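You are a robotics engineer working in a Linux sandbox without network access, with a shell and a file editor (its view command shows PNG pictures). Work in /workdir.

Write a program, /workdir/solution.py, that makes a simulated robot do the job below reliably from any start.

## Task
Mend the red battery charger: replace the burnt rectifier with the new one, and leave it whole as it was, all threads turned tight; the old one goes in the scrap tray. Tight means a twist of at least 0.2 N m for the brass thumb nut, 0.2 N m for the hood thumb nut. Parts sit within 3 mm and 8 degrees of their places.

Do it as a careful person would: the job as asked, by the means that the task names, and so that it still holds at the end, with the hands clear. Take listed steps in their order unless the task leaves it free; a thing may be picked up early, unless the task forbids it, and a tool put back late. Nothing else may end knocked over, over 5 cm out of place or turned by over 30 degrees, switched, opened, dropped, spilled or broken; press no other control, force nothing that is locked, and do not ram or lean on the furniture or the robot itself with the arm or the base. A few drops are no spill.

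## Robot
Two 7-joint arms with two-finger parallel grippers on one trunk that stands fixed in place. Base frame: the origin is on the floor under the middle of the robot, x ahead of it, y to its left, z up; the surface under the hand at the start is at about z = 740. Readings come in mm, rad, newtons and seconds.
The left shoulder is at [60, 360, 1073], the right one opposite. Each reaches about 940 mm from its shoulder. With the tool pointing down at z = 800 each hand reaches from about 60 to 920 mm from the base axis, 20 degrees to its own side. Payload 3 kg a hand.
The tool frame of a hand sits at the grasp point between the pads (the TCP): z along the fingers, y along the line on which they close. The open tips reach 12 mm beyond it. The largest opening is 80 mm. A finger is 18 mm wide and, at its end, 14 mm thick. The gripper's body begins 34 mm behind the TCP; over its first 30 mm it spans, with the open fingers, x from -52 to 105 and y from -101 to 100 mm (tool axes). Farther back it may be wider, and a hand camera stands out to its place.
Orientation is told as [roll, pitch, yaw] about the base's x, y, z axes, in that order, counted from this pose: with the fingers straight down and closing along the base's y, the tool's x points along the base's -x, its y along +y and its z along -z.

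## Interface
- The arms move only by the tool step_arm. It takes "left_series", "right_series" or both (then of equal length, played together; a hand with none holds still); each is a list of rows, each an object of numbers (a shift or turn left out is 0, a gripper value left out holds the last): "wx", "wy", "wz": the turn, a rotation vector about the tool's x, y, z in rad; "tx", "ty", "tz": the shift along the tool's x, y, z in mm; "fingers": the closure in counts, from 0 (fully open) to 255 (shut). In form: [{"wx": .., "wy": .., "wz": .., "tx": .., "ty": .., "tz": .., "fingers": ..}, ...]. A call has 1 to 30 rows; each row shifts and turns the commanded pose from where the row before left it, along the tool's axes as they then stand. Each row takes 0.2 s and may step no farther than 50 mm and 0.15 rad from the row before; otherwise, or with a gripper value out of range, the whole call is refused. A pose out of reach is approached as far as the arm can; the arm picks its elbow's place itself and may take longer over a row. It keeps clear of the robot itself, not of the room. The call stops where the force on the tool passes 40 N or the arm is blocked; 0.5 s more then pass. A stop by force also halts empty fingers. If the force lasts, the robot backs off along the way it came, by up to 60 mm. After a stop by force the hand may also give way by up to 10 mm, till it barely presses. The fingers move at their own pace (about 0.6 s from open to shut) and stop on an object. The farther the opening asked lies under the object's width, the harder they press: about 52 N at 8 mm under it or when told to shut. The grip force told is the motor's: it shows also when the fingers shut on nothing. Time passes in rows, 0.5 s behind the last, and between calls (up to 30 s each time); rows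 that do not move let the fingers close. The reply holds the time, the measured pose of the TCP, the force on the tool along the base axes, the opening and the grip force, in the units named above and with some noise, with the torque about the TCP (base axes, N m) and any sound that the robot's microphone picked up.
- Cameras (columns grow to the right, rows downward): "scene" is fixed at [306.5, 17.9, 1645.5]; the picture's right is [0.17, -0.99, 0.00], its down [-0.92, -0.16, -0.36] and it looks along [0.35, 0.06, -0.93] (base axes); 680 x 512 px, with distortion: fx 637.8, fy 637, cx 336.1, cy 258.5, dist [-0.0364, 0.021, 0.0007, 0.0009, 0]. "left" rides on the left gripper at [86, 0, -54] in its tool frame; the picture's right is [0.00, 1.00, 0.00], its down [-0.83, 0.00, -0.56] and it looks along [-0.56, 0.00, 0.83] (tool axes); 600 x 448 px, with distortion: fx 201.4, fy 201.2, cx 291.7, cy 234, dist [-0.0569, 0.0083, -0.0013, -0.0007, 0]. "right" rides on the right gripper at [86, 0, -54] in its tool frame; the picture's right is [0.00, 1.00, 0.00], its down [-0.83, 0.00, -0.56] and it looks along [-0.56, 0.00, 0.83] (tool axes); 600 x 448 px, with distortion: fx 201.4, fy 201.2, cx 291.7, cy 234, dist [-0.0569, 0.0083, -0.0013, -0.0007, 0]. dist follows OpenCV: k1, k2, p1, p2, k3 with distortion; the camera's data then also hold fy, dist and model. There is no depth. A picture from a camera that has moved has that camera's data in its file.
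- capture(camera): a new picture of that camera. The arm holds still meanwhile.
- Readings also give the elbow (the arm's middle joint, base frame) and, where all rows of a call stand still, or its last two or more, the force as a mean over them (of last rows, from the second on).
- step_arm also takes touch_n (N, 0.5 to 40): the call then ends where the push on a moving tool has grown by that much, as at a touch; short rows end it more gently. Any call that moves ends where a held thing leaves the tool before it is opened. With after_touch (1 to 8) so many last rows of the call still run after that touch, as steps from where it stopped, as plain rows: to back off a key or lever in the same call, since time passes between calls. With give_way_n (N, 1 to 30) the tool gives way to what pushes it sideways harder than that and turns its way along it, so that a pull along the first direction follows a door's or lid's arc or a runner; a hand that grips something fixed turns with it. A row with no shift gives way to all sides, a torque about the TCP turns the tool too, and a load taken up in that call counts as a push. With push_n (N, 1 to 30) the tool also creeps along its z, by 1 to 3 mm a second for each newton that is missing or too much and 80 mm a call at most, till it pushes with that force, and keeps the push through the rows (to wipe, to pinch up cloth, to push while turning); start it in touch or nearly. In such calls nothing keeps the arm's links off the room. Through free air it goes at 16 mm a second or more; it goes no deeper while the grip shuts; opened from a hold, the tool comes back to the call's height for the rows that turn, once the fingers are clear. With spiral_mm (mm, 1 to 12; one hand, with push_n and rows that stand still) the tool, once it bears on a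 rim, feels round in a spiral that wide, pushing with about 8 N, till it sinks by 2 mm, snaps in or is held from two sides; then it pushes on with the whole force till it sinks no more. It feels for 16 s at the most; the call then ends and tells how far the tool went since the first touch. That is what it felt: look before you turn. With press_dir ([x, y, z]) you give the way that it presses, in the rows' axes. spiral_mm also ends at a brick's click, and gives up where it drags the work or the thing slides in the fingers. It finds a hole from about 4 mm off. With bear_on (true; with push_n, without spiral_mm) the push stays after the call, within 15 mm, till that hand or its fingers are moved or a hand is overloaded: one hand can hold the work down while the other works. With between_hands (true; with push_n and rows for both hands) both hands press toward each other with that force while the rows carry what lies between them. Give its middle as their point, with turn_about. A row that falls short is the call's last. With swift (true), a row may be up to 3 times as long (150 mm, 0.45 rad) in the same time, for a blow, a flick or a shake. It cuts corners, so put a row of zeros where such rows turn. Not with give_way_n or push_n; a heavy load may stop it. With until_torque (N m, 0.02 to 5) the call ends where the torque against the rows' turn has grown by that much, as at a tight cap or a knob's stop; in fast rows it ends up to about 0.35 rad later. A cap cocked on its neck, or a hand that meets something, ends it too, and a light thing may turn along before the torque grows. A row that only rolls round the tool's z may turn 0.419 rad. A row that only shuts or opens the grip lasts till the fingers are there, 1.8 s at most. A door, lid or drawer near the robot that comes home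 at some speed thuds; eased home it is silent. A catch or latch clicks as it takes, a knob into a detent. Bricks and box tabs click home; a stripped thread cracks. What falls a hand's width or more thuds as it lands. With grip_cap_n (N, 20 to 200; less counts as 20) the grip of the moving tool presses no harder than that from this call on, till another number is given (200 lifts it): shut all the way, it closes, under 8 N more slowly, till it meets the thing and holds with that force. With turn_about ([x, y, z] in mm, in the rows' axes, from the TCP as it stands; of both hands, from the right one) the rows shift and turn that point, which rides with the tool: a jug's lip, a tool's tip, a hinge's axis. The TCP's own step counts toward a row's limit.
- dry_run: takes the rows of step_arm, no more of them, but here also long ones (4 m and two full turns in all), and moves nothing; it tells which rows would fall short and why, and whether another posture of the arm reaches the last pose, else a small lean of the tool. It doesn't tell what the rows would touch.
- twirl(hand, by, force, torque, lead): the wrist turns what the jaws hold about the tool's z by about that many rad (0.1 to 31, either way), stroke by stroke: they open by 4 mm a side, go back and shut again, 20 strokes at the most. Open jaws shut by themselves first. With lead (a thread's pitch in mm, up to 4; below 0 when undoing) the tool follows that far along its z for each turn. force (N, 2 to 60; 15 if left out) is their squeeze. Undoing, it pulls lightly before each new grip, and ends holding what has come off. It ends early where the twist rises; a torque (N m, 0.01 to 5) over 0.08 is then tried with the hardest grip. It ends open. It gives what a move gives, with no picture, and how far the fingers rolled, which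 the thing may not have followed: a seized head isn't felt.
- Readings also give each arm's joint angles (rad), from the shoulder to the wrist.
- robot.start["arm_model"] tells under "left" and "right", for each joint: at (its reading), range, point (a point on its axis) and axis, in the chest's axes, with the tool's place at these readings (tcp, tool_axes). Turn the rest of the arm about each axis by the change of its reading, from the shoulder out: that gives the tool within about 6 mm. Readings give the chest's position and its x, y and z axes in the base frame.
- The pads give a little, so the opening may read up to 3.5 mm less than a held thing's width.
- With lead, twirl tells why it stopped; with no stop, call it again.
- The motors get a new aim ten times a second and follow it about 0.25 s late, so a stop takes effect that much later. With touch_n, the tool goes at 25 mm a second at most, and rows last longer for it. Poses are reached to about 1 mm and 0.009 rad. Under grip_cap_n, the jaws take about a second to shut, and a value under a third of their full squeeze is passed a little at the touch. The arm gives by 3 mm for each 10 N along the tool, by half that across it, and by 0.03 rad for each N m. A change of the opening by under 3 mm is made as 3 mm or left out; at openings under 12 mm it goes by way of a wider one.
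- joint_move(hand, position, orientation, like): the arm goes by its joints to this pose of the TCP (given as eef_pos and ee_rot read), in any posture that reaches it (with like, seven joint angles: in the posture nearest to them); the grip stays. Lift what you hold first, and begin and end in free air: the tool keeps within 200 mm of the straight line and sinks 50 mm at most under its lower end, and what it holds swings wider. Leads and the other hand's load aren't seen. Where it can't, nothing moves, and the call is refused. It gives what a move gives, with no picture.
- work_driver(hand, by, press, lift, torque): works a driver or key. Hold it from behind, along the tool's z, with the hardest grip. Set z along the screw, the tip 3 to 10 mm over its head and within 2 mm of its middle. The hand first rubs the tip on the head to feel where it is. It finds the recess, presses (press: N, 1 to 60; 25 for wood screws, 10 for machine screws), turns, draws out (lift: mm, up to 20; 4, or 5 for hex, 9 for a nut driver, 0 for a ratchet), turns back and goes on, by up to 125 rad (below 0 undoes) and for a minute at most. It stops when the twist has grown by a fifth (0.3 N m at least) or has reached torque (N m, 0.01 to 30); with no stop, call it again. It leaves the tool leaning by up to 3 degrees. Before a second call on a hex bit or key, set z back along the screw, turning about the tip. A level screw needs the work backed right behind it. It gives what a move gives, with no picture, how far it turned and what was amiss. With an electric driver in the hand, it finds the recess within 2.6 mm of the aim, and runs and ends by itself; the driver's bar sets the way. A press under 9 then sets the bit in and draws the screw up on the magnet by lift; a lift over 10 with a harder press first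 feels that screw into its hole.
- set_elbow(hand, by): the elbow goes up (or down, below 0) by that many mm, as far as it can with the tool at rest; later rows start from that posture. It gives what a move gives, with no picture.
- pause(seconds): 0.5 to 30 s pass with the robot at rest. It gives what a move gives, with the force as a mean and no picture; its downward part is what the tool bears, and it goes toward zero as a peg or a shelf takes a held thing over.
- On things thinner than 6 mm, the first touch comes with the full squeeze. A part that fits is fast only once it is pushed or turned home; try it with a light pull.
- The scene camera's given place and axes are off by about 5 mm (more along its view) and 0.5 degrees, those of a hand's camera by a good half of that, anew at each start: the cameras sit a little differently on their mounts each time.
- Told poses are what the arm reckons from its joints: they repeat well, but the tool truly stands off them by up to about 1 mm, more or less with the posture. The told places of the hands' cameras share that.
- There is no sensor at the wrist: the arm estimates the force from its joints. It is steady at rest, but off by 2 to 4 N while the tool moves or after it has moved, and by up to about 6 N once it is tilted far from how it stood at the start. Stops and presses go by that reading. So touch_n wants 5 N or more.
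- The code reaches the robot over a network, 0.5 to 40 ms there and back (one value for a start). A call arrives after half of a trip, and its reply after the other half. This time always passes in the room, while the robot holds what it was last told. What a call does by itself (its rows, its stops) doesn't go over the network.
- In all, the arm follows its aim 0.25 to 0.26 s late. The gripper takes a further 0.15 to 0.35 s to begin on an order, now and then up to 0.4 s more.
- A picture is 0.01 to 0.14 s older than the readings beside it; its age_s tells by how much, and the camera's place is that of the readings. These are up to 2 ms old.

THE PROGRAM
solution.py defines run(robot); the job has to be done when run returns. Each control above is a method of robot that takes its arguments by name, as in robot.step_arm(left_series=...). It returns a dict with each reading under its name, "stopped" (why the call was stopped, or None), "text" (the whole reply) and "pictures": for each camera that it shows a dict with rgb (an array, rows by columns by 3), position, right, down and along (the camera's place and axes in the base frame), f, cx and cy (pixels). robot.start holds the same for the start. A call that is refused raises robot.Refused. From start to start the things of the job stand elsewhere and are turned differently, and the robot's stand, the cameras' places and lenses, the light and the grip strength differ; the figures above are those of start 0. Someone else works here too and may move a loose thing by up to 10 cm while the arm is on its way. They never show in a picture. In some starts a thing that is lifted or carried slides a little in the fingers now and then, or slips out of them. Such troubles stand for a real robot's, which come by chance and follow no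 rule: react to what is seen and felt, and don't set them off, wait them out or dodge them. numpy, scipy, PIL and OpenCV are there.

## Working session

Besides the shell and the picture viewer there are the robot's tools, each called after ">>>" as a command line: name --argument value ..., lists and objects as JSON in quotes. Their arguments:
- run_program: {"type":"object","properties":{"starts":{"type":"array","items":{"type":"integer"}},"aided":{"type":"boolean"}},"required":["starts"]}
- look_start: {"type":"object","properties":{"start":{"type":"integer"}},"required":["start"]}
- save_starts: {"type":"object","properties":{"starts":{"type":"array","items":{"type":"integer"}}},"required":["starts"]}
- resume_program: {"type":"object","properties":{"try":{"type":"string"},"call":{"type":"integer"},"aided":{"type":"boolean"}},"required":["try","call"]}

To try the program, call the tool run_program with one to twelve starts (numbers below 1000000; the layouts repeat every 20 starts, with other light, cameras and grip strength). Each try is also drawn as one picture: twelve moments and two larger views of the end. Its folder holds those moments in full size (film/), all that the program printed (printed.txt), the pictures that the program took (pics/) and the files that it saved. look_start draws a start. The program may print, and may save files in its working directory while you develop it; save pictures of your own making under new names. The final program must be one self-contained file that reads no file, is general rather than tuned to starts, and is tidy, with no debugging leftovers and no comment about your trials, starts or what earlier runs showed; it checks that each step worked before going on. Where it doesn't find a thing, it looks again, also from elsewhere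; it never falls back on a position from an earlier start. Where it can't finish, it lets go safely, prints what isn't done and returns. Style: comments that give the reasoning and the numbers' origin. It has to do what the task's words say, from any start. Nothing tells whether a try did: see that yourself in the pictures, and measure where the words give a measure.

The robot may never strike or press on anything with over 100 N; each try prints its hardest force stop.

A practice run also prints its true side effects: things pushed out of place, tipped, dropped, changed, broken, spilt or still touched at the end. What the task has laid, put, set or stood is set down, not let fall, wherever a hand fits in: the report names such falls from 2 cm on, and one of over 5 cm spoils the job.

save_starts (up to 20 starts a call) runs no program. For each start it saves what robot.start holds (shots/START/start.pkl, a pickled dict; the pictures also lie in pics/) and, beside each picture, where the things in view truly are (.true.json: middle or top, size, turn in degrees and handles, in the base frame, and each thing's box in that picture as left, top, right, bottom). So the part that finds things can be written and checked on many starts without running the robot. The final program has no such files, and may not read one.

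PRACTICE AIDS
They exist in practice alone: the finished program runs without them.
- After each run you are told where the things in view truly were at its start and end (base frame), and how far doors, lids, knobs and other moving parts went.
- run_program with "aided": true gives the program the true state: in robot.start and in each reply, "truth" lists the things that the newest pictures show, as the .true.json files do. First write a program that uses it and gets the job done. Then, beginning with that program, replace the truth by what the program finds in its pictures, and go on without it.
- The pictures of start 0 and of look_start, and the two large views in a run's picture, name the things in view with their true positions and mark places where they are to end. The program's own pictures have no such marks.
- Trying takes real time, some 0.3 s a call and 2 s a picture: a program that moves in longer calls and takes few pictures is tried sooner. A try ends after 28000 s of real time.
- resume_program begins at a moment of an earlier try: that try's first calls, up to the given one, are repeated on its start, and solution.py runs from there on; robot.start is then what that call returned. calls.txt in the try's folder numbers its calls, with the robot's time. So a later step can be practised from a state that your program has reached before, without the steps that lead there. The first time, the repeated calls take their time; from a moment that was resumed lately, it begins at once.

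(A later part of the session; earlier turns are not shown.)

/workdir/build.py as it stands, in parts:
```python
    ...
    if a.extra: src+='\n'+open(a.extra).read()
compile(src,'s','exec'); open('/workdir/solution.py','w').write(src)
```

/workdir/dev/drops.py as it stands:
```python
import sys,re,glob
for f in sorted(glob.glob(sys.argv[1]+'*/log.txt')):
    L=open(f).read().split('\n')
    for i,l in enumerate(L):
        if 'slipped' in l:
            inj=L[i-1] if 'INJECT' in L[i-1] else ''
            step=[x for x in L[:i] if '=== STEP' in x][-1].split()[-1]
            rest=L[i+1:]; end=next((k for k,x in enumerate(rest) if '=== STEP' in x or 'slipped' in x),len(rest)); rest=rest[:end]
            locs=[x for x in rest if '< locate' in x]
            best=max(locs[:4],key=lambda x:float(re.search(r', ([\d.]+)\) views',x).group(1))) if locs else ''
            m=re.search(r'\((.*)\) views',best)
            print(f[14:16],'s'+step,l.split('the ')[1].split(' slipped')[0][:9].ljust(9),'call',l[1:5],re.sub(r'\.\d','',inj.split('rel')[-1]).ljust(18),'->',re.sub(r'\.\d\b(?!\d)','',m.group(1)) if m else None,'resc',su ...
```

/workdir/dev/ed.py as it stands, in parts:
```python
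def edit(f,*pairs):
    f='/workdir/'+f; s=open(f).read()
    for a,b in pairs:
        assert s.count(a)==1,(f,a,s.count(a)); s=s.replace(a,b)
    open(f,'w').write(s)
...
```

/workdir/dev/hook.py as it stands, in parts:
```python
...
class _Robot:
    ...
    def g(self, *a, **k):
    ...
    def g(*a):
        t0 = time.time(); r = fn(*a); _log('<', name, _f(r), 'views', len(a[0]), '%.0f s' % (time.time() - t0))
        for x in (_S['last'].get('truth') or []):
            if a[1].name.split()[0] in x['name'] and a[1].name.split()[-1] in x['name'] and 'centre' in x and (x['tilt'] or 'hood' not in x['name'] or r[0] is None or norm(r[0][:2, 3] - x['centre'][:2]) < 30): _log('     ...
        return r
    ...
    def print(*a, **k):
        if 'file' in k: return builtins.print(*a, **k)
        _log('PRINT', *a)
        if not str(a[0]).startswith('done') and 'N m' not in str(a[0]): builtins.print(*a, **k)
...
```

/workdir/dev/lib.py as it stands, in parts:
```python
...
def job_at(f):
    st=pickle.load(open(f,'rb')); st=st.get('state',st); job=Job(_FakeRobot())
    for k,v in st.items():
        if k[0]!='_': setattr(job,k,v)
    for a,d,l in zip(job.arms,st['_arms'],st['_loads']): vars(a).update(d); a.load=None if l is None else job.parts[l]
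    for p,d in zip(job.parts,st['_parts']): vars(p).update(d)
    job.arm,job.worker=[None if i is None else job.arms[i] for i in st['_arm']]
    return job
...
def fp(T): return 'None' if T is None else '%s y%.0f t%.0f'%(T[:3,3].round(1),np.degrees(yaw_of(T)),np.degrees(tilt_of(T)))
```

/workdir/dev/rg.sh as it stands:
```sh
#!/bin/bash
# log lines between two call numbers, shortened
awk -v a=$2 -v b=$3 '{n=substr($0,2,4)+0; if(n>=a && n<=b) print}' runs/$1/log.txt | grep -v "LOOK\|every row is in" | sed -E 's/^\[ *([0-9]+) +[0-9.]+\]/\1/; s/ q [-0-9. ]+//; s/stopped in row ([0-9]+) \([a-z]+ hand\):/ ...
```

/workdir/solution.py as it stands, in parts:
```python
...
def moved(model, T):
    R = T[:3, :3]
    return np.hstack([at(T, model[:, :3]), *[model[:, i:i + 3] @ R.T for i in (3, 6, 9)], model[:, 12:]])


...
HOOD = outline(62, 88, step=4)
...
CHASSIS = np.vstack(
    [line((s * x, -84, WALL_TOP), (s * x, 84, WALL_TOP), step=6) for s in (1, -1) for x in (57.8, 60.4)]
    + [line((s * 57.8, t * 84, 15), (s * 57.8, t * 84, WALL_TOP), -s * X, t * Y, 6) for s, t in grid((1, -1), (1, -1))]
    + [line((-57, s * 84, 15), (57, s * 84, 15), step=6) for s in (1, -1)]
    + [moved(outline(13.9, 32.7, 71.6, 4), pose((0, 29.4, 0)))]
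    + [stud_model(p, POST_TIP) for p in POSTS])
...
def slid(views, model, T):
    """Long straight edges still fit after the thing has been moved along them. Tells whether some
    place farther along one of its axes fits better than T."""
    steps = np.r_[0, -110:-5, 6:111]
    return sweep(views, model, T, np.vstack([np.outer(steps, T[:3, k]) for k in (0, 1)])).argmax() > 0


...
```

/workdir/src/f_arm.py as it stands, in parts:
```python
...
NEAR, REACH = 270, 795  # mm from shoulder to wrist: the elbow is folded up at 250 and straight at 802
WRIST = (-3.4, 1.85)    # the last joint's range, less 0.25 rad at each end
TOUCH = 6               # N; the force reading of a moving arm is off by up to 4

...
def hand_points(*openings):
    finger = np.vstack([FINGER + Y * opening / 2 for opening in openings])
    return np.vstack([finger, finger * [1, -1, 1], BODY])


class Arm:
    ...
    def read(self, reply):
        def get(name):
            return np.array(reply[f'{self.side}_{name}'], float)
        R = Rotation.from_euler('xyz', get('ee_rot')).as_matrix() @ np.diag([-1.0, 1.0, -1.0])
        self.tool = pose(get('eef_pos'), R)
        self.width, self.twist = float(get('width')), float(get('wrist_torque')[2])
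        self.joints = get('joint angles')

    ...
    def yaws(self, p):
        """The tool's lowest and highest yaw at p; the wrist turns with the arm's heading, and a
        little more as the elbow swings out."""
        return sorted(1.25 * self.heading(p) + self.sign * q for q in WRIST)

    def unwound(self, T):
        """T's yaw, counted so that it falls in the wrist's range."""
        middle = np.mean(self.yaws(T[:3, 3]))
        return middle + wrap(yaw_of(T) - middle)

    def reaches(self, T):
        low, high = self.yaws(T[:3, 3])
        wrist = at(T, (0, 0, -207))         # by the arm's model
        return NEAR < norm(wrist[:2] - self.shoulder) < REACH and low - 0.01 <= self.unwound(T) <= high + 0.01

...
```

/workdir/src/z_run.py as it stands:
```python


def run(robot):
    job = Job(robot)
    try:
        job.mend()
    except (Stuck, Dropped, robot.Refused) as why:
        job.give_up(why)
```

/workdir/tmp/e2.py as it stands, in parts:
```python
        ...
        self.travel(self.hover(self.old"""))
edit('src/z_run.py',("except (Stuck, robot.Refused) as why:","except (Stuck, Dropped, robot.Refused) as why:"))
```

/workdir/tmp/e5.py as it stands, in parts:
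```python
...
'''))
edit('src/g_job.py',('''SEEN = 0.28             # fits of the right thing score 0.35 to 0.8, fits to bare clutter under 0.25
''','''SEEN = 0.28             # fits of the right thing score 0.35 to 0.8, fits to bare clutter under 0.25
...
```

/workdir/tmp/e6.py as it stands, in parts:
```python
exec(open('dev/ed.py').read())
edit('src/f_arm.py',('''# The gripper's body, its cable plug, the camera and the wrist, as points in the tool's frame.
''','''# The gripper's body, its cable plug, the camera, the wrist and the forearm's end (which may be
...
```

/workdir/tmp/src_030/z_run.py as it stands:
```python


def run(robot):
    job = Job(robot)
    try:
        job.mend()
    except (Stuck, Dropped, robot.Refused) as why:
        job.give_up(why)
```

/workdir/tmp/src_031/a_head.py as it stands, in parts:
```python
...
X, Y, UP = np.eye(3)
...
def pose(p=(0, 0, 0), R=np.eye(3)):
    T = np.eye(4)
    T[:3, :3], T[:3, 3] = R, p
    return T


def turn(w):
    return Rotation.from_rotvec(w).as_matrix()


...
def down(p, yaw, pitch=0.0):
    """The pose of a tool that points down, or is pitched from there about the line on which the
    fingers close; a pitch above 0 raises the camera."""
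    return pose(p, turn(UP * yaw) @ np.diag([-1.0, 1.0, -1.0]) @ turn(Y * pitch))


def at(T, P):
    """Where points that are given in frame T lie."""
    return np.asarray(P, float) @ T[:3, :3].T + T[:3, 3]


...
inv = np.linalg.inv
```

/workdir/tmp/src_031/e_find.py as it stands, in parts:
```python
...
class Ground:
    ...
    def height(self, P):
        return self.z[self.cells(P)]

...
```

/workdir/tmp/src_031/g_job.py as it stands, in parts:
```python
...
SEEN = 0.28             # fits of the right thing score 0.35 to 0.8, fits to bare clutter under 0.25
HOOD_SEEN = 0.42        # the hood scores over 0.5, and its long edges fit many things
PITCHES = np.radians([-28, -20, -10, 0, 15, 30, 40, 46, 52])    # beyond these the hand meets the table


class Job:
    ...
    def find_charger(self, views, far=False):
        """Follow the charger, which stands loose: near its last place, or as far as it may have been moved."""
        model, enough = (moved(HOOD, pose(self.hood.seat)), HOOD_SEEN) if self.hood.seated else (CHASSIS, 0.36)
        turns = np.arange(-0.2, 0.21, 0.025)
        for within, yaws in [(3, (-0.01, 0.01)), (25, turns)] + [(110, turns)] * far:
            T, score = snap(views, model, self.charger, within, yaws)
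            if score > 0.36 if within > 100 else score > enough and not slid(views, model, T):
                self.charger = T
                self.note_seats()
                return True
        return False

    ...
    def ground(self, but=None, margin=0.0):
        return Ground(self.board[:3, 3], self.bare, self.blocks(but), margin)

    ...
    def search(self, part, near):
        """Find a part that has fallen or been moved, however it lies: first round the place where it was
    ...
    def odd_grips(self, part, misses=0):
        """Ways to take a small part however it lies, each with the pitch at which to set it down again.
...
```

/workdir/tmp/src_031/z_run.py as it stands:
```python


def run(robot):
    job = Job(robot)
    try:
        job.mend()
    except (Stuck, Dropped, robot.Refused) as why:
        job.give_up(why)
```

```bash
cd /workdir && cat > tmp/t20.py <<'E'
import re,glob
tot=0;n=0;holds=0
for f in sorted(glob.glob('runs/0*/log.txt')):
    if int(f[5:8])<17: continue
    L=open(f).read().split('\n'); n+=1
    h=sum(('close_on' in l and '= True' in l) or ('comes_along = True' in l) for l in L); holds+=h
    for i,l in enumerate(L):
        if 'slipped' in l and 'INJECT' not in L[i-1]:
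            tot+=1
            t=float(l[6:12]); g=[x for x in L[:i] if ('close_on' in x and '= True' in x) or 'comes_along = True' in x or ('< take' in x and 'True' in x)]
            st=[x for x in L[:i] if '=== STEP' in x][-1].split()[-1]
            print(f[5:17],'s'+st,l[1:5],l.split('the ')[1][:12],'after %.1f s'%(t-float(g[-1][6:12])) if g else '',re.sub(r'\{.*?\}','',L[i-1][17:])[:42])
print(tot,n,holds)
E
python tmp/t20.py; sed -i 's/f\[14:16\]/f[14:17]/' dev/drops.py; python dev/drops.py runs/031 | cut -c1-130
```

```text
019_start20/ s12  279 heat sink sl after 100.8 s . r 5  [513.1, -101.3, 847.6] [0.009, 0.0,
020_start30/ s4  126 hood nut sli after 6.5 s . r 12  [463.7, -90.4, 841.7] [-0.004, 0.0
020_start31/ s15  372 hood slipped after 253.8 s . r 5  [363.0, 20.5, 967.0] [-0.002, -0.00
020_start32/ s11  264 new rectifie after 109.1 s . r 4  [672.7, -115.9, 892.2] [-0.003, 0.0
020_start34/ s11  260 new rectifie after 94.5 s . r 4  [673.3, -116.0, 879.0] [0.0, 0.0, 1
020_start48/ s10  228 burnt rectif after 53.3 s . l 4  [722.6, 84.1, 819.2] [0.0, 0.0, -1.
024_start42/ s14  372 hood slipped after 4.2 s . l 6  [543.2, 120.0, 975.6] [-0.002, 0.00
024_start53/ s11  253 new rectifie after 1.6 s . r 4  [674.0, -115.5, 796.0] [-0.004, -0.
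025_start46/ s5  227 hood slipped after 3.0 s . l 5  [486.2, 85.8, 975.4] [0.1, 0.005, -
025_start46/ s10  342 burnt rectif after 2.4 s . l 3  [621.3, 33.8, 889.6] [-0.005, 0.005
025_start46/ s10  366 burnt rectif after 2.7 s . l 3  [621.5, 33.2, 890.8] [0.005, -0.002
025_start54/ s14  489 hood slipped after 1.6 s . l 4  [421.8, 170.3, 867.7] [0.0, 0.002, 
025_start56/ s8  226 brass nut sl after 5.5 s . r 23  [535.9, -81.5, 889.5] [0.003, 0.0,
025_start60/ s11  520 new rectifie after 2.8 s . r 4  [707.6, -23.4, 881.9] [-0.002, 0.0,
025_start61/ s15  663 hood nut sli after 3.5 s . l 1  [580.2, 189.8, 892.3] [0.004, 0.002
026_start67/ s14  716 hood slipped after 1.7 s . r 10  [364.3, -169.7, 881.9] [0.0, 0.002
026_start67/ s15  763 hood nut sli after 3.0 s . r 5  [404.5, 88.8, 889.2] [0.002, -0.003
026_start68/ s9  247 heat sink sl after 5.5 s . l 23  [644.5, 170.4, 890.0] [-0.004, -0.
026_start70/ s8  234 brass nut sl after 5.6 s . r 12  [473.3, -139.8, 889.5] [-0.002, 0.
026_start70/ s12  366 heat sink sl after 4.3 s . r 11  [511.6, 113.4, 890.0] [0.0, -0.005
026_start71/ s10  314 burnt rectif after 5.2 s . r 7  [570.1, -164.5, 890.2] [0.004, -0.0
027_start105 s8  200 brass nut sl after 6.8 s . l 12  [574.5, -19.2, 818.9] [0.003, 0.00
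029_start114 s8  272 brass nut sl after 9.6 s . l 16  [472.3, 58.4, 765.7] [0.0, -0.002,
029_start115 s4  133 hood nut sli after 11.4 s . r 21  [461.6, -60.3, 827.4] [0.0, -0.004
029_start115 s16  756 hood nut sli after 2.2 s . r 2  [580.9, 90.8, 900.7] [0.0, -0.002, 
029_start115 s16  779 hood nut sli after 2.5 s . r 1  [576.1, 87.9, 899.9] [-0.002, -0.00
029_start115 s16  804 hood nut sli after 2.4 s . r 1  [575.6, 87.2, 895.3] [0.002, -0.002
029_start115 s16  828 hood nut sli after 2.1 s . r 1  [564.3, 81.6, 878.2] [-0.002, 0.001
029_start115 s16  850 hood nut sli after 1.9 s . r 4  [558.7, 78.4, 876.3] [0.002, 0.002,
029_start115 s16  871 hood nut sli after 1.6 s . r 4  [554.0, 73.0, 874.4] [-0.005, 0.003
029_start115 s16  895 hood nut sli after 2.1 s . r 4  [554.6, 73.8, 876.5] [-0.003, -0.00
029_start115 s16  919 hood nut sli after 2.1 s . r 1  [554.4, 70.1, 890.0] [-0.005, -0.00
029_start115 s16  941 hood nut sli after 1.9 s . r 1  [552.3, 72.3, 879.9] [0.0, -0.003, 
029_start115 s16  967 hood nut sli after 1.6 s . r 4  [547.8, 68.6, 876.2] [-0.002, 0.0, 
029_start115 s16  991 hood nut sli after 1.9 s . r 1  [544.6, 65.8, 881.7] [0.0, 0.002, 0
029_start115 s16 1018 hood nut sli after 1.9 s . r 4  [543.0, 63.4, 877.4] [-0.003, -0.00
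029_start115 s16 1044 hood nut sli after 2.4 s . r 1  [541.9, 60.5, 889.8] [0.0, -0.003, 
029_start115 s16 1067 hood nut sli after 2.8 s . r 1  [534.1, 69.4, 897.2] [0.0, 0.002, 1
029_start115 s16 1091 hood nut sli after 2.1 s . r 1  [528.2, 85.6, 879.4] [0.0, -0.002, 
029_start115 s16 1117 hood nut sli after 2.3 s . r 1  [525.9, 82.7, 891.2] [-0.004, 0.005
029_start115 s16 1139 hood nut sli after 2.2 s . r 1  [507.8, 74.3, 897.4] [0.002, 0.002,
029_start115 s16 1164 hood nut sli after 1.9 s . r 4  [503.5, 70.7, 875.4] [-0.004, -0.00
029_start115 s16 1191 hood nut sli after 2.0 s . r 1  [503.1, 67.2, 897.2] [0.003, -0.002
029_start118 s10  303 burnt rectif after 2.6 s . l 9  [672.9, 84.0, 856.6] [0.003, 0.002,
029_start118 s10  399 burnt rectif after 3.6 s . l 3  [491.0, -230.8, 889.6] [-0.008, -0.
029_start118 s10  900 burnt rectif after 1.7 s . r 9  [512.1, -239.2, 798.1] [0.0, 0.524,
029_start128 s2  141 hood nut sli after 8.9 s . l 16  [563.7, 190.5, 766.2] [0.0, -0.002
030_start133 s6  219 hood slipped after 6.8 s . l 8  [332.5, -99.1, 975.6] [-0.002, -0.0
030_start134 s5  146 hood slipped after 1.6 s . l 10  [622.0, 69.0, 902.4] [-0.005, 0.00
030_start139 s4  161 hood nut sli after 4.9 s . l 12  [482.3, -9.0, 889.9] [-0.002, 0.0,
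030_start139 s10  437 burnt rectif after 4.8 s . l 7  [588.1, -67.0, 888.6] [-0.002, 0.00
030_start139 s10  494 burnt rectif after 1.3 s . l 9  [464.6, 245.2, 788.5] [-0.004, 0.00
030_start139 s10  580 burnt rectif after 1.8 s . l 9  [449.5, 212.0, 801.7] [-0.001, 0.00
031_start153 s11  428 new rectifie after 1.2 s . l 9  [623.2, 34.3, 826.9] [-0.004, -0.00
031_start154 s2   85 hood nut sli after 8.8 s . l 4  [462.8, 139.0, 949.8] [0.002, 0.002
031_start154 s5  257 hood slipped after 1.5 s . l 10  [497.3, 153.5, 916.9] [0.164, -0.5
031_start155 s5  262 hood slipped after 8.8 s . r 21  [351.9, 119.7, 928.4] [-0.002, -0.
031_start156 s13  335 brass nut sl after 2.7 s . r 5  [379.3, -119.6, 873.9] [0.005, -0.3
031_start168 s12  301 heat sink sl after 3.4 s . l 4  [563.0, 269.4, 889.6] [0.0, -0.004,
031_start168 s13  344 brass nut sl after 2.5 s . l 5  [563.5, -81.8, 853.2] [0.0, 0.002, 
031_start168 s13  368 brass nut sl after 1.3 s . l 4  [590.3, -58.9, 777.5] [0.0, -0.489,
031_start168 s13  455 brass nut sl after 2.6 s . l 5  [503.5, -82.2, 847.9] [-0.002, 0.0,
62 106 1362
138 s5 hood      call  152  [ -0   0 236. ]   -> [670 120 839] y-0 t0, 0.72 resc 0 srch 1 
138 s14 hood      call  414  [-268   -0.   164] -> [399 120 820] y-3 t0, 0.80 resc 0 srch 1 
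138 s15 hood nut  call  460  [-158   68   34]  -> [514.  190 746] y0 t0, 0.66 resc 0 srch 1 
150 s4 hood nut  call  137  [-159  -80  225]  -> [464 -60 746] y-0 t0, 0.65 resc 0 srch 1 
150 s5 hood      call  181  [-270.     0  235. ] -> [353.   22 820] y9 t0, 0.80 resc 0 srch 1 
150 s9 heat sink call  274  [  0 -35 149]     -> [623 -17.  810] y4 t0, 0.43 resc 0 srch 1 
150 s11 new recti call  340  [  30 -121  150]  -> [628 -88.  754] y-157 t180, 0.54 resc 1 srch 1 STOP
152 s2 hood nut  call   83  [-113   69  149]  -> [558  42.  803] y90 t133, 0.19 resc 0 srch 1 
152 s9 heat sink call  311  [  0.  -35 149]   -> [623  33.  810] y-3 t0, 0.37 resc 0 srch 1 
152 s10 burnt rec call  356  [ -54 -183.    92] -> [562 -99 757] y-144 t180, 0.66 resc 0 srch 1 
152 s14 hood      call  498  [-200   60  165]  -> [431 133 820. ] y3 t0, 0.80 resc 0 srch 1 
152 s15 hood nut  call  546  [-220 -138  150]  -> [401 -69 746] y-0 t0, 0.70 resc 0 srch 1 
153 s5 hood      call  151  [-68.    1 234]   -> [622  70 838] y0 t0, 0.63 resc 0 srch 1 
153 s8 brass nut call  234  [-137 -181  149]  -> None, 0.00 resc 1 srch 2 
153 s9 heat sink call  329  [-161 -160   46]  -> [456 -86 749] y0 t0, 0.71 resc 0 srch 1 
153 s11 new recti call  403  [  0 -37 109. ]   -> [624  34 793] y1 t0, 0.51 resc 0 srch 1 
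153 s11 new recti call  428                    -> [623  35 794] y1 t0, 0.53 resc 0 srch 1 
153 s12 heat sink call  478  [ -0 -34 119]     -> [624  35 810] y1 t0, 0.50 resc 0 srch 1 
154 s2 hood nut  call   85                    -> [486  70 746] y0 t0, 0.74 resc 0 srch 1 
154 s5 hood      call  184  [-130   21  233]  -> [503 137 856. ] y-1 t30, 0.38 resc 0 srch 1 
154 s5 hood      call  257                    -> [502 138 860] y-1 t29, 0.64 resc 0 srch 1 
154 s15 hood nut  call  541  [-96  34 151]     -> [504  91 746] y-0 t0, 0.54 resc 0 srch 1 
154 s16 hood nut  call  642  [-91 -77 149]     -> [488  -8 746] y0 t0, 0.60 resc 0 srch 1 
155 s4 hood nut  call  135  [ 41.  -69 150. ] -> [396 -23 746] y0 t0, 0.73 resc 2 srch 3 
155 s5 hood      call  233  [  0   0 235]     -> [621  19 838] y0 t0, 0.68 resc 0 srch 1 
155 s5 hood      call  262                    -> [431 118.  819] y15 t0, 0.77 resc 0 srch 1 
155 s10 burnt rec call  381  [ -51 -184   97]  -> [ 593 -135  768] y-58 t57, 0.43 resc 0 srch 1 
155 s13 brass nut call  483  [ -1 -35 135]     -> [582  30.  763] y-120 t16, 0.29 resc 1 srch 1 STOP
156 s13 brass nut call  335                    -> [ 325 -126  747. ] y179 t180, 0.55 resc 3 srch 4 
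157 s2 hood nut  call   80  [-135   70  150]  -> [527 102 755] y-179 t180, 0.48 resc 2 srch 3 
157 s4 hood nut  call  232  [ -9 -71 149]     -> [646   2 846] y-0 t0, 0.60 resc 0 srch 1 
157 s4 hood nut  call  257  [ 24.  -70 134]   -> [646   2 846] y-0 t0, 0.59 resc 0 srch 1 
157 s5 hood      call  298  [  0   0 173]     -> [623  73.  839] y1 t0, 0.67 resc 0 srch 1 
157 s14 hood      call  555  [-207   81.   136] -> [414 146 820] y6 t0, 0.73 resc 0 srch 1 
164 s4 hood nut  call  137  [ -7 -71 149]     -> [639  50 846] y0 t0, 0.67 resc 0 srch 1 
164 s12 heat sink call  327  [-160  147   43. ] -> [458 267 749] y2 t0, 0.68 resc 0 srch 1 
165 s4 hood nut  call  131  [-58 -75 149]     -> [709  96 846] y-0 t0, 0.59 resc 0 srch 1 
165 s9 heat sink call  238  [-56   0 150]     -> [683 183 776] y107 t90, 0.33 resc 2 srch 1 STOP
168 s12 heat sink call  301                    -> [562.  271 749] y0 t0, 0.74 resc 0 srch 1 
168 s13 brass nut call  344                    -> [590 -59.  746] y179 t180, 0.63 resc 1 srch 1 
168 s13 brass nut call  368                    -> [591 -59 746] y-179 t180, 0.63 resc 3 srch 3 
168 s13 brass nut call  455                    -> [495 -53 746] y179 t180, 0.60 resc 4 srch 5 
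```

```bash
cd /workdir && bash dev/rg.sh 031_start150 350 356 200 | head; cat > tmp/t21.py <<'E'
exec(open('dev/lib.py').read())
import time
for run,name,p,yaw,t in (('031_start150','new',(628,-88,754.8),-157,180),('030_start137','new',(668.5,-29,754.8),-91,180),('031_start152','old',(562,-99,758.5),-144,180)):
    f=sorted(glob.glob('runs/%s/v*.pkl'%run)); f=f[-1] if name=='new' else [x for x in f if int(x[-8:-4])>360][0]
    job=job_at(f); part=getattr(job,name)
    part.pose=pose(p,turn(UP*np.radians(yaw+180))@turn(X*np.radians(t))); part.grip=None
    t0=time.time(); o=sorted(job.odd_grips(part),key=lambda o:o[0])
    print(run,at(inv(job.charger),p),len(o),time.time()-t0)
    for c,T,op,e in o[:6]: print('  ',round(c,1),fp(T),round(op),round(np.degrees(e)),[a.reaches(T) for a in job.arms])
    g=job.ground(part,1.5)
    for yaw in (90,-90):
      for pitch in (-20,-10,0,15,22,30,40):
        T=down(p,np.radians(yaw),np.radians(pitch))@pose((0,0,-11)); H=hand_points(45,32); P=at(T,H); d=P[:,2]-g.height(P)
        print('    ',yaw,pitch,round(d.min(),1),H[d.argmin()],at(inv(job.charger),P[d.argmin()]))
E
python tmp/t21.py
```

```text
351 . r 4 [627.7, -117.7, 891.6] y-1.044 F [1.1, -1.9, 0.8] w 79.6
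352 . r 1 [638.1, -76.7, 891.0] y-1.035 F [0.3, -2.6, 1.4] w 79.6
353 < locate ([632.9 -95.1 764.3] y23.5 t0.0, 0.18) views 4 1 s
353 truth new rectifier [628.0, -88.0, 759.0] 112.0 180
353 < locate ([628.9 -88. 754.2] y-157.8 t180.0, 0.54) views 4 35 s
353 truth new rectifier [628.0, -88.0, 759.0] 112.0 180
353 > rescue new rectifier 0
353 PRINT stopped: the new rectifier lies where the fingers cannot get at it
353 PRINT not done: plug in the new rectifier; put back the heat sink; screw the brass nut tight; put back the hood; screw a hood nut tight; screw a hood nut tight; see that the burnt rectifier is sti
354 . r 1 [638.2, -76.2, 891.7] y-1.033 F [0.9, -2.1, 0.6] w 79.6
031_start150 [   5.58 -107.19   14.5 ] 1 0.9937822818756104
   10.3 [627.8 -86.9 765.8] y-82 t150 51 30 [np.False_, np.False_]
     90 -20 -13.8 [-45.67 -56.67 -45.  ] [ 62.13 -83.16  82.74]
     90 -10 -36.4 [-45.67 -36.67 -45.  ] [ 42.08 -71.77  77.58]
     90 0 -43.5 [-39.33 -36.67 -45.  ] [ 42.06 -67.68  70.5 ]
     90 15 -61.7 [-22.   -38.31 -34.  ] [ 43.74 -74.11  52.27]
     90 22 -66.0 [-22.   -38.31 -34.  ] [ 43.71 -69.75  47.98]
     90 30 -71.5 [-22.   -38.31 -34.  ] [ 43.69 -65.46  42.47]
     90 40 -75.1 [-15.71 -38.31 -34.  ] [ 43.7  -66.05  38.87]
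     -90 -20 -64.7 [ 22.    31.34 -34.  ] [ 36.75 -70.98  49.26]
     -90 -10 -49.1 [ 33.    31.34 -46.  ] [ 36.72 -64.65  64.9 ]
     -90 0 -42.5 [ 33.    31.34 -46.  ] [ 36.77 -74.04  71.5 ]
     -90 15 -5.3 [ 85.36  -3.33 -44.  ] [  1.93 -38.99  89.72]
     -90 22 1.2 [-9.  22.5 12. ] [  28.12 -115.05   10.2 ]
     -90 30 0.1 [-9.  22.5 12. ] [  28.11 -114.38    9.13]
     -90 40 -10.1 [-52. -70. -45.] [ -64.06 -183.35   23.97]
030_start137 [  46.12 -101.62   14.8 ] 0 1.0074656009674072
     90 -20 -28.8 [-52.     3.33 -45.  ] [ 43.02 -71.88  85.21]
     90 -10 -37.2 [-39.33   3.33 -45.  ] [ 43.02 -72.58  76.78]
     90 0 -43.2 [-33.     3.33 -45.  ] [ 43.05 -68.6   70.8 ]
     90 15 -61.4 [-22.     3.48 -34.  ] [ 42.9  -68.7   52.57]
     90 22 -63.7 [ -9. -16. -12.] [ 62.26 -84.79  32.75]
     90 30 -68.1 [-15.71   3.48 -34.  ] [ 42.93 -65.49  45.91]
     90 40 -75.2 [ -9. -16.  -5.] [ 62.26 -84.57  21.27]
     -90 -20 -65.9 [105.  10. -44.] [57.05 15.78 30.57]
     -90 -10 -58.7 [ 22.    -3.48 -34.  ] [ 42.87 -72.11  55.3 ]
     -90 0 -44.2 [ 33. -10. -44.] [ 36.38 -68.54  69.8 ]
     -90 15 -34.1 [ 46.09 -10.   -44.  ] [ 36.36 -71.26  79.86]
     -90 22 -28.5 [ 52.64 -10.   -44.  ] [ 36.35 -73.34  85.51]
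     -90 30 -18.7 [ 65.73 -10.   -44.  ] [ 36.36 -72.12  95.3 ]
     -90 40 -4.7 [-52.   -56.67 -45.  ] [ -11.14 -177.     24.27]
031_start152 [ -61.92 -167.55   18.5 ] 0 0.9919447898864746
     90 -20 -14.5 [ 9.  26.5 12. ] [ -88.44 -175.59   14.48]
     90 -10 -13.0 [ 9.  26.5 12. ] [ -88.44 -176.17   15.95]
     90 0 -11.5 [-9.  26.5 12. ] [ -88.4  -158.48   17.5 ]
     90 15 -13.8 [-9.  26.5 12. ] [ -88.4  -159.05   15.2 ]
     90 22 -14.8 [-9.  26.5 12. ] [ -88.4  -159.51   14.2 ]
     90 30 -29.5 [-52.    -3.33 -75.  ] [-58.37 -79.52  66.98]
     90 40 -57.0 [-52.    -3.33 -60.  ] [-58.37 -82.08  39.46]
     -90 -20 -62.2 [105.     3.33 -44.  ] [-58.29 -50.08  34.27]
     -90 -10 -42.1 [105.     3.33 -44.  ] [-58.31 -54.6   54.43]
     -90 0 -23.0 [ 85.36   3.33 -44.  ] [-58.37 -82.19  73.5 ]
     -90 15 -13.8 [ -9.  -26.5  12. ] [ -88.44 -175.91   15.2 ]
     -90 22 -14.8 [ -9.  -26.5  12. ] [ -88.44 -175.45   14.2 ]
     -90 30 -15.9 [ -9.  -26.5  12. ] [ -88.44 -174.77   13.13]
     -90 40 -17.1 [ -9.  -26.5  12. ] [ -88.44 -173.73   11.95]
```

```bash
cd /workdir && cat > tmp/t22.py <<'E'
import re,glob,sys
for f in sorted(sum([glob.glob('runs/%s*/log.txt'%r) for r in sys.argv[1:]],[])):
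    L=open(f).read().split('\n')
    for i,l in enumerate(L):
        if 'spiral' in l:
            m=[x for x in L[:i] if '> mount' in x][-1].split('mount')[1]
            w=re.search(r'first touch: (\[.*?\])',l)
            print(f[5:17],l[1:5],m.ljust(15),re.findall(r'\[[-\d., ]+\]',L[i-1])[1],w.group(1) if w else None,(l.split('hand): ')[1][:40] if 'hand): ' in l else ''))
E
python tmp/t22.py 027 030 031 | grep -v "138.* hood  "
```

```text
027_start101  434  hood nut       [577.9, 189.1, 869.0] [1.7, 0.6, -9.6] it sank and bears again, or is held from
027_start101  527  hood nut       [661.1, 48.5, 867.9] [1.1, 0.8, -9.7] it sank and bears again, or is held from
027_start103  416  hood nut       [580.6, 139.1, 867.4] [-0.1, 2.2, -9.5] it sank and bears again, or is held from
027_start104  532  hood nut       [663.8, 52.4, 868.9] [-1.0, -0.8, -10.0] it sank and bears again, or is held from
027_start106  416  hood nut       [580.9, 139.9, 867.8] [-0.7, 0.4, -8.8] it sank and bears again, or is held from
027_start107  488  hood nut       [665.9, -48.9, 868.9] [-1.5, -2.3, -9.7] it sank and bears again, or is held from
027_start108  438  hood nut       [680.4, 187.6, 868.1] [0.5, 2.4, -9.7] it sank and bears again, or is held from
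027_start110  409  hood nut       [579.5, 89.5, 868.8] [0.3, 0.9, -9.7] it sank and bears again, or is held from
027_start110  488  hood nut       [666.5, -49.4, 868.2] [-1.7, -0.3, -9.8] it sank and bears again, or is held from
027_start111  309  brass nut      [620.6, -17.9, 848.5] [1.3, -0.4, -9.4] it sank and bears again, or is held from
027_start111  485  hood nut       [665.0, -53.1, 867.5] [-1.6, -1.7, -0.6] 
030_start132  562  hood nut       [578.2, 139.4, 870.0] [0.7, 0.9, -9.8] it sank and bears again, or is held from
030_start134  526  hood nut       [577.7, 140.4, 869.5] [0.5, 0.0, -9.0] it sank and bears again, or is held from
030_start134  629  hood nut       [662.7, 1.5, 867.3] [0.0, -0.1, -9.1] it sank and bears again, or is held from
030_start138  771  hood nut       [713.9, 46.5, 867.5] [-1.1, 0.3, -8.9] it sank and bears again, or is held from
030_start139  894  hood nut       [666.2, 0.4, 867.8] [-1.7, -0.6, -5.6] it sank and bears again, or is held from
030_start141  751  hood nut       [579.7, 189.8, 868.4] [0.8, 0.3, -9.6] it sank and bears again, or is held from
030_start142  572  hood nut       [628.1, 190.8, 869.2] [0.6, 0.7, -9.7] it sank and bears again, or is held from
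030_start142  650  hood nut       [713.5, 50.7, 869.1] [-1.2, -0.1, -9.3] it sank and bears again, or is held from
030_start145  517  hood nut       [679.4, 239.1, 869.2] [0.7, 1.4, -9.7] it sank and bears again, or is held from
030_start145  593  hood nut       [766.1, 101.0, 868.4] [-3.5, -2.0, -0.1] 
030_start145  618  hood nut       [761.8, 98.2, 867.3] [-0.8, -0.3, -9.1] it sank and bears again, or is held from
030_start148  762  hood nut       [765.2, 51.9, 866.8] [0.5, -0.5, -0.5] it sank and bears again, or is held from
031_start138  582  hood nut       [713.9, 51.0, 868.5] [-2.1, -0.4, -9.7] it sank and bears again, or is held from
031_start153  641  hood nut       [580.1, 141.2, 867.6] [1.7, 0.0, -9.7] it sank and bears again, or is held from
031_start154  574  hood nut       [580.0, 140.3, 868.3] [1.1, -0.3, -9.6] it sank and bears again, or is held from
031_start156  676  hood nut       [663.6, -52.2, 867.1] [-1.8, -2.0, -0.2] 
031_start157  611  hood nut       [579.0, 142.3, 868.2] [1.2, 0.1, -9.9] it sank and bears again, or is held from
031_start164  490  hood nut       [577.7, 191.1, 867.9] [1.0, 0.2, -9.7] it sank and bears again, or is held from
031_start168  790  hood nut       [763.1, 49.9, 868.1] [-0.3, -0.1, -9.0] it sank and bears again, or is held from
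```

```bash
cd /workdir && cat > tmp/e7.py <<'E'
exec(open('dev/ed.py').read())
edit('src/f_arm.py',('''        middle = np.mean(self.yaws(T[:3, 3]))
''','''        middle = np.mean(self.yaws(at(T, WRIST)))
'''),
('''        low, high = self.yaws(T[:3, 3])
        wrist = at(T, (0, 0, -207))         # by the arm's model
''','''        wrist = at(T, WRIST)
        low, high = self.yaws(wrist)
'''),
('''WRIST = (-3.4, 1.85)    # the last joint's range, less 0.25 rad at each end
''','''WRIST = (0, 0, -207)    # in the tool's frame, by the arm's model
ROLL = (-3.4, 1.85)     # the last joint's range, less 0.25 rad at each end
'''),
('for q in WRIST)','for q in ROLL)'))
edit('src/g_job.py',('''PITCHES = np.radians([-28, -20, -10, 0, 15, 30, 40, 46, 52])    #''','''PITCHES = np.radians([-28, -20, -10, 0, 13, 22, 30, 40, 46, 52])        #'''))
E
python tmp/e7.py; python tmp/t21.py | grep -v "^     "
```

```text
031_start150 [   5.58 -107.19   14.5 ] 2 1.1095576286315918
   10.3 [627.8 -86.9 765.8] y-82 t150 51 30 [np.False_, np.True_]
   11.1 [628.2 -89.3 766.1] y-82 t158 51 22 [np.True_, np.True_]
030_start137 [  46.12 -101.62   14.8 ] 0 1.1062676906585693
031_start152 [ -61.92 -167.55   18.5 ] 0 1.127009630203247
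```

```bash
cd /workdir && cat > tmp/e8.py <<'E'
exec(open('dev/ed.py').read())
edit('src/z_run.py',('''    except (Stuck, Dropped, robot.Refused) as why:
''','''    except Exception as why:                # whatever it was, no hand may be left holding or touching anything
'''))
edit('src/g_job.py',('''            if score > 0.36 if within > 100 else score > enough and not slid(views, model, T):
                self.charger = T''','''            best_anywhere = within > 100 and score > CHASSIS_SEEN
            if best_anywhere or score > enough and not slid(views, model, T):
                self.charger = T'''),
('''        model, enough = (moved(HOOD, pose(self.hood.seat)), HOOD_SEEN) if self.hood.seated else (CHASSIS, 0.36)
''','''        model, enough = (moved(HOOD, pose(self.hood.seat)), HOOD_SEEN) if self.hood.seated else (CHASSIS, CHASSIS_SEEN)
'''),
('''HOOD_SEEN = 0.42        # the hood scores over 0.5, and its long edges fit many things
''','''HOOD_SEEN = 0.42        # the hood scores over 0.5, and its long edges fit many things
CHASSIS_SEEN = 0.36     # the open charger scores from 0.4, as its grey edges lie on grey
'''))
E
python tmp/e8.py; python build.py; cp -r src tmp/src_032; awk 'length>120{print FILENAME": "FNR}' solution.py; python - <<'E'
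import ast,re,collections
s=open('/workdir/solution.py').read(); t=ast.parse(s)
names=collections.Counter(re.findall(r'[A-Za-z_]\w*',re.sub(r'#.*|"""[\s\S]*?"""','',s)))
for n in ast.walk(t):
    if isinstance(n,(ast.FunctionDef,ast.ClassDef)) and names[n.name]<2: print('unused',n.name)
    if isinstance(n,ast.Name) and isinstance(n.ctx,ast.Store) and names[n.id]<2: print('unused var',n.id)
    if isinstance(n,ast.Attribute) and isinstance(n.ctx,ast.Store) and names[n.attr]<2: print('unused attr',n.attr)
for f in ast.walk(t):
    if isinstance(f,ast.FunctionDef):
        st={x.id for x in ast.walk(f) if isinstance(x,ast.Name) and isinstance(x.ctx,ast.Store)}|{a.arg for a in f.args.args}
        ld={x.id for x in ast.walk(f) if isinstance(x,ast.Name) and isinstance(x.ctx,ast.Load)}
        if st-ld-{'_','self'}: print(f.name,st-ld-{'_','self'})
E
grep -n "dz" solution.py; wc -l solution.py
```

```text
425:def snap(views, model, T, within, yaws=(0,), dz=0.0):
435:    leeway = [3, 3, dz, 0, 0, 0.1 if len(yaws) > 1 else 0]
1704 solution.py
```

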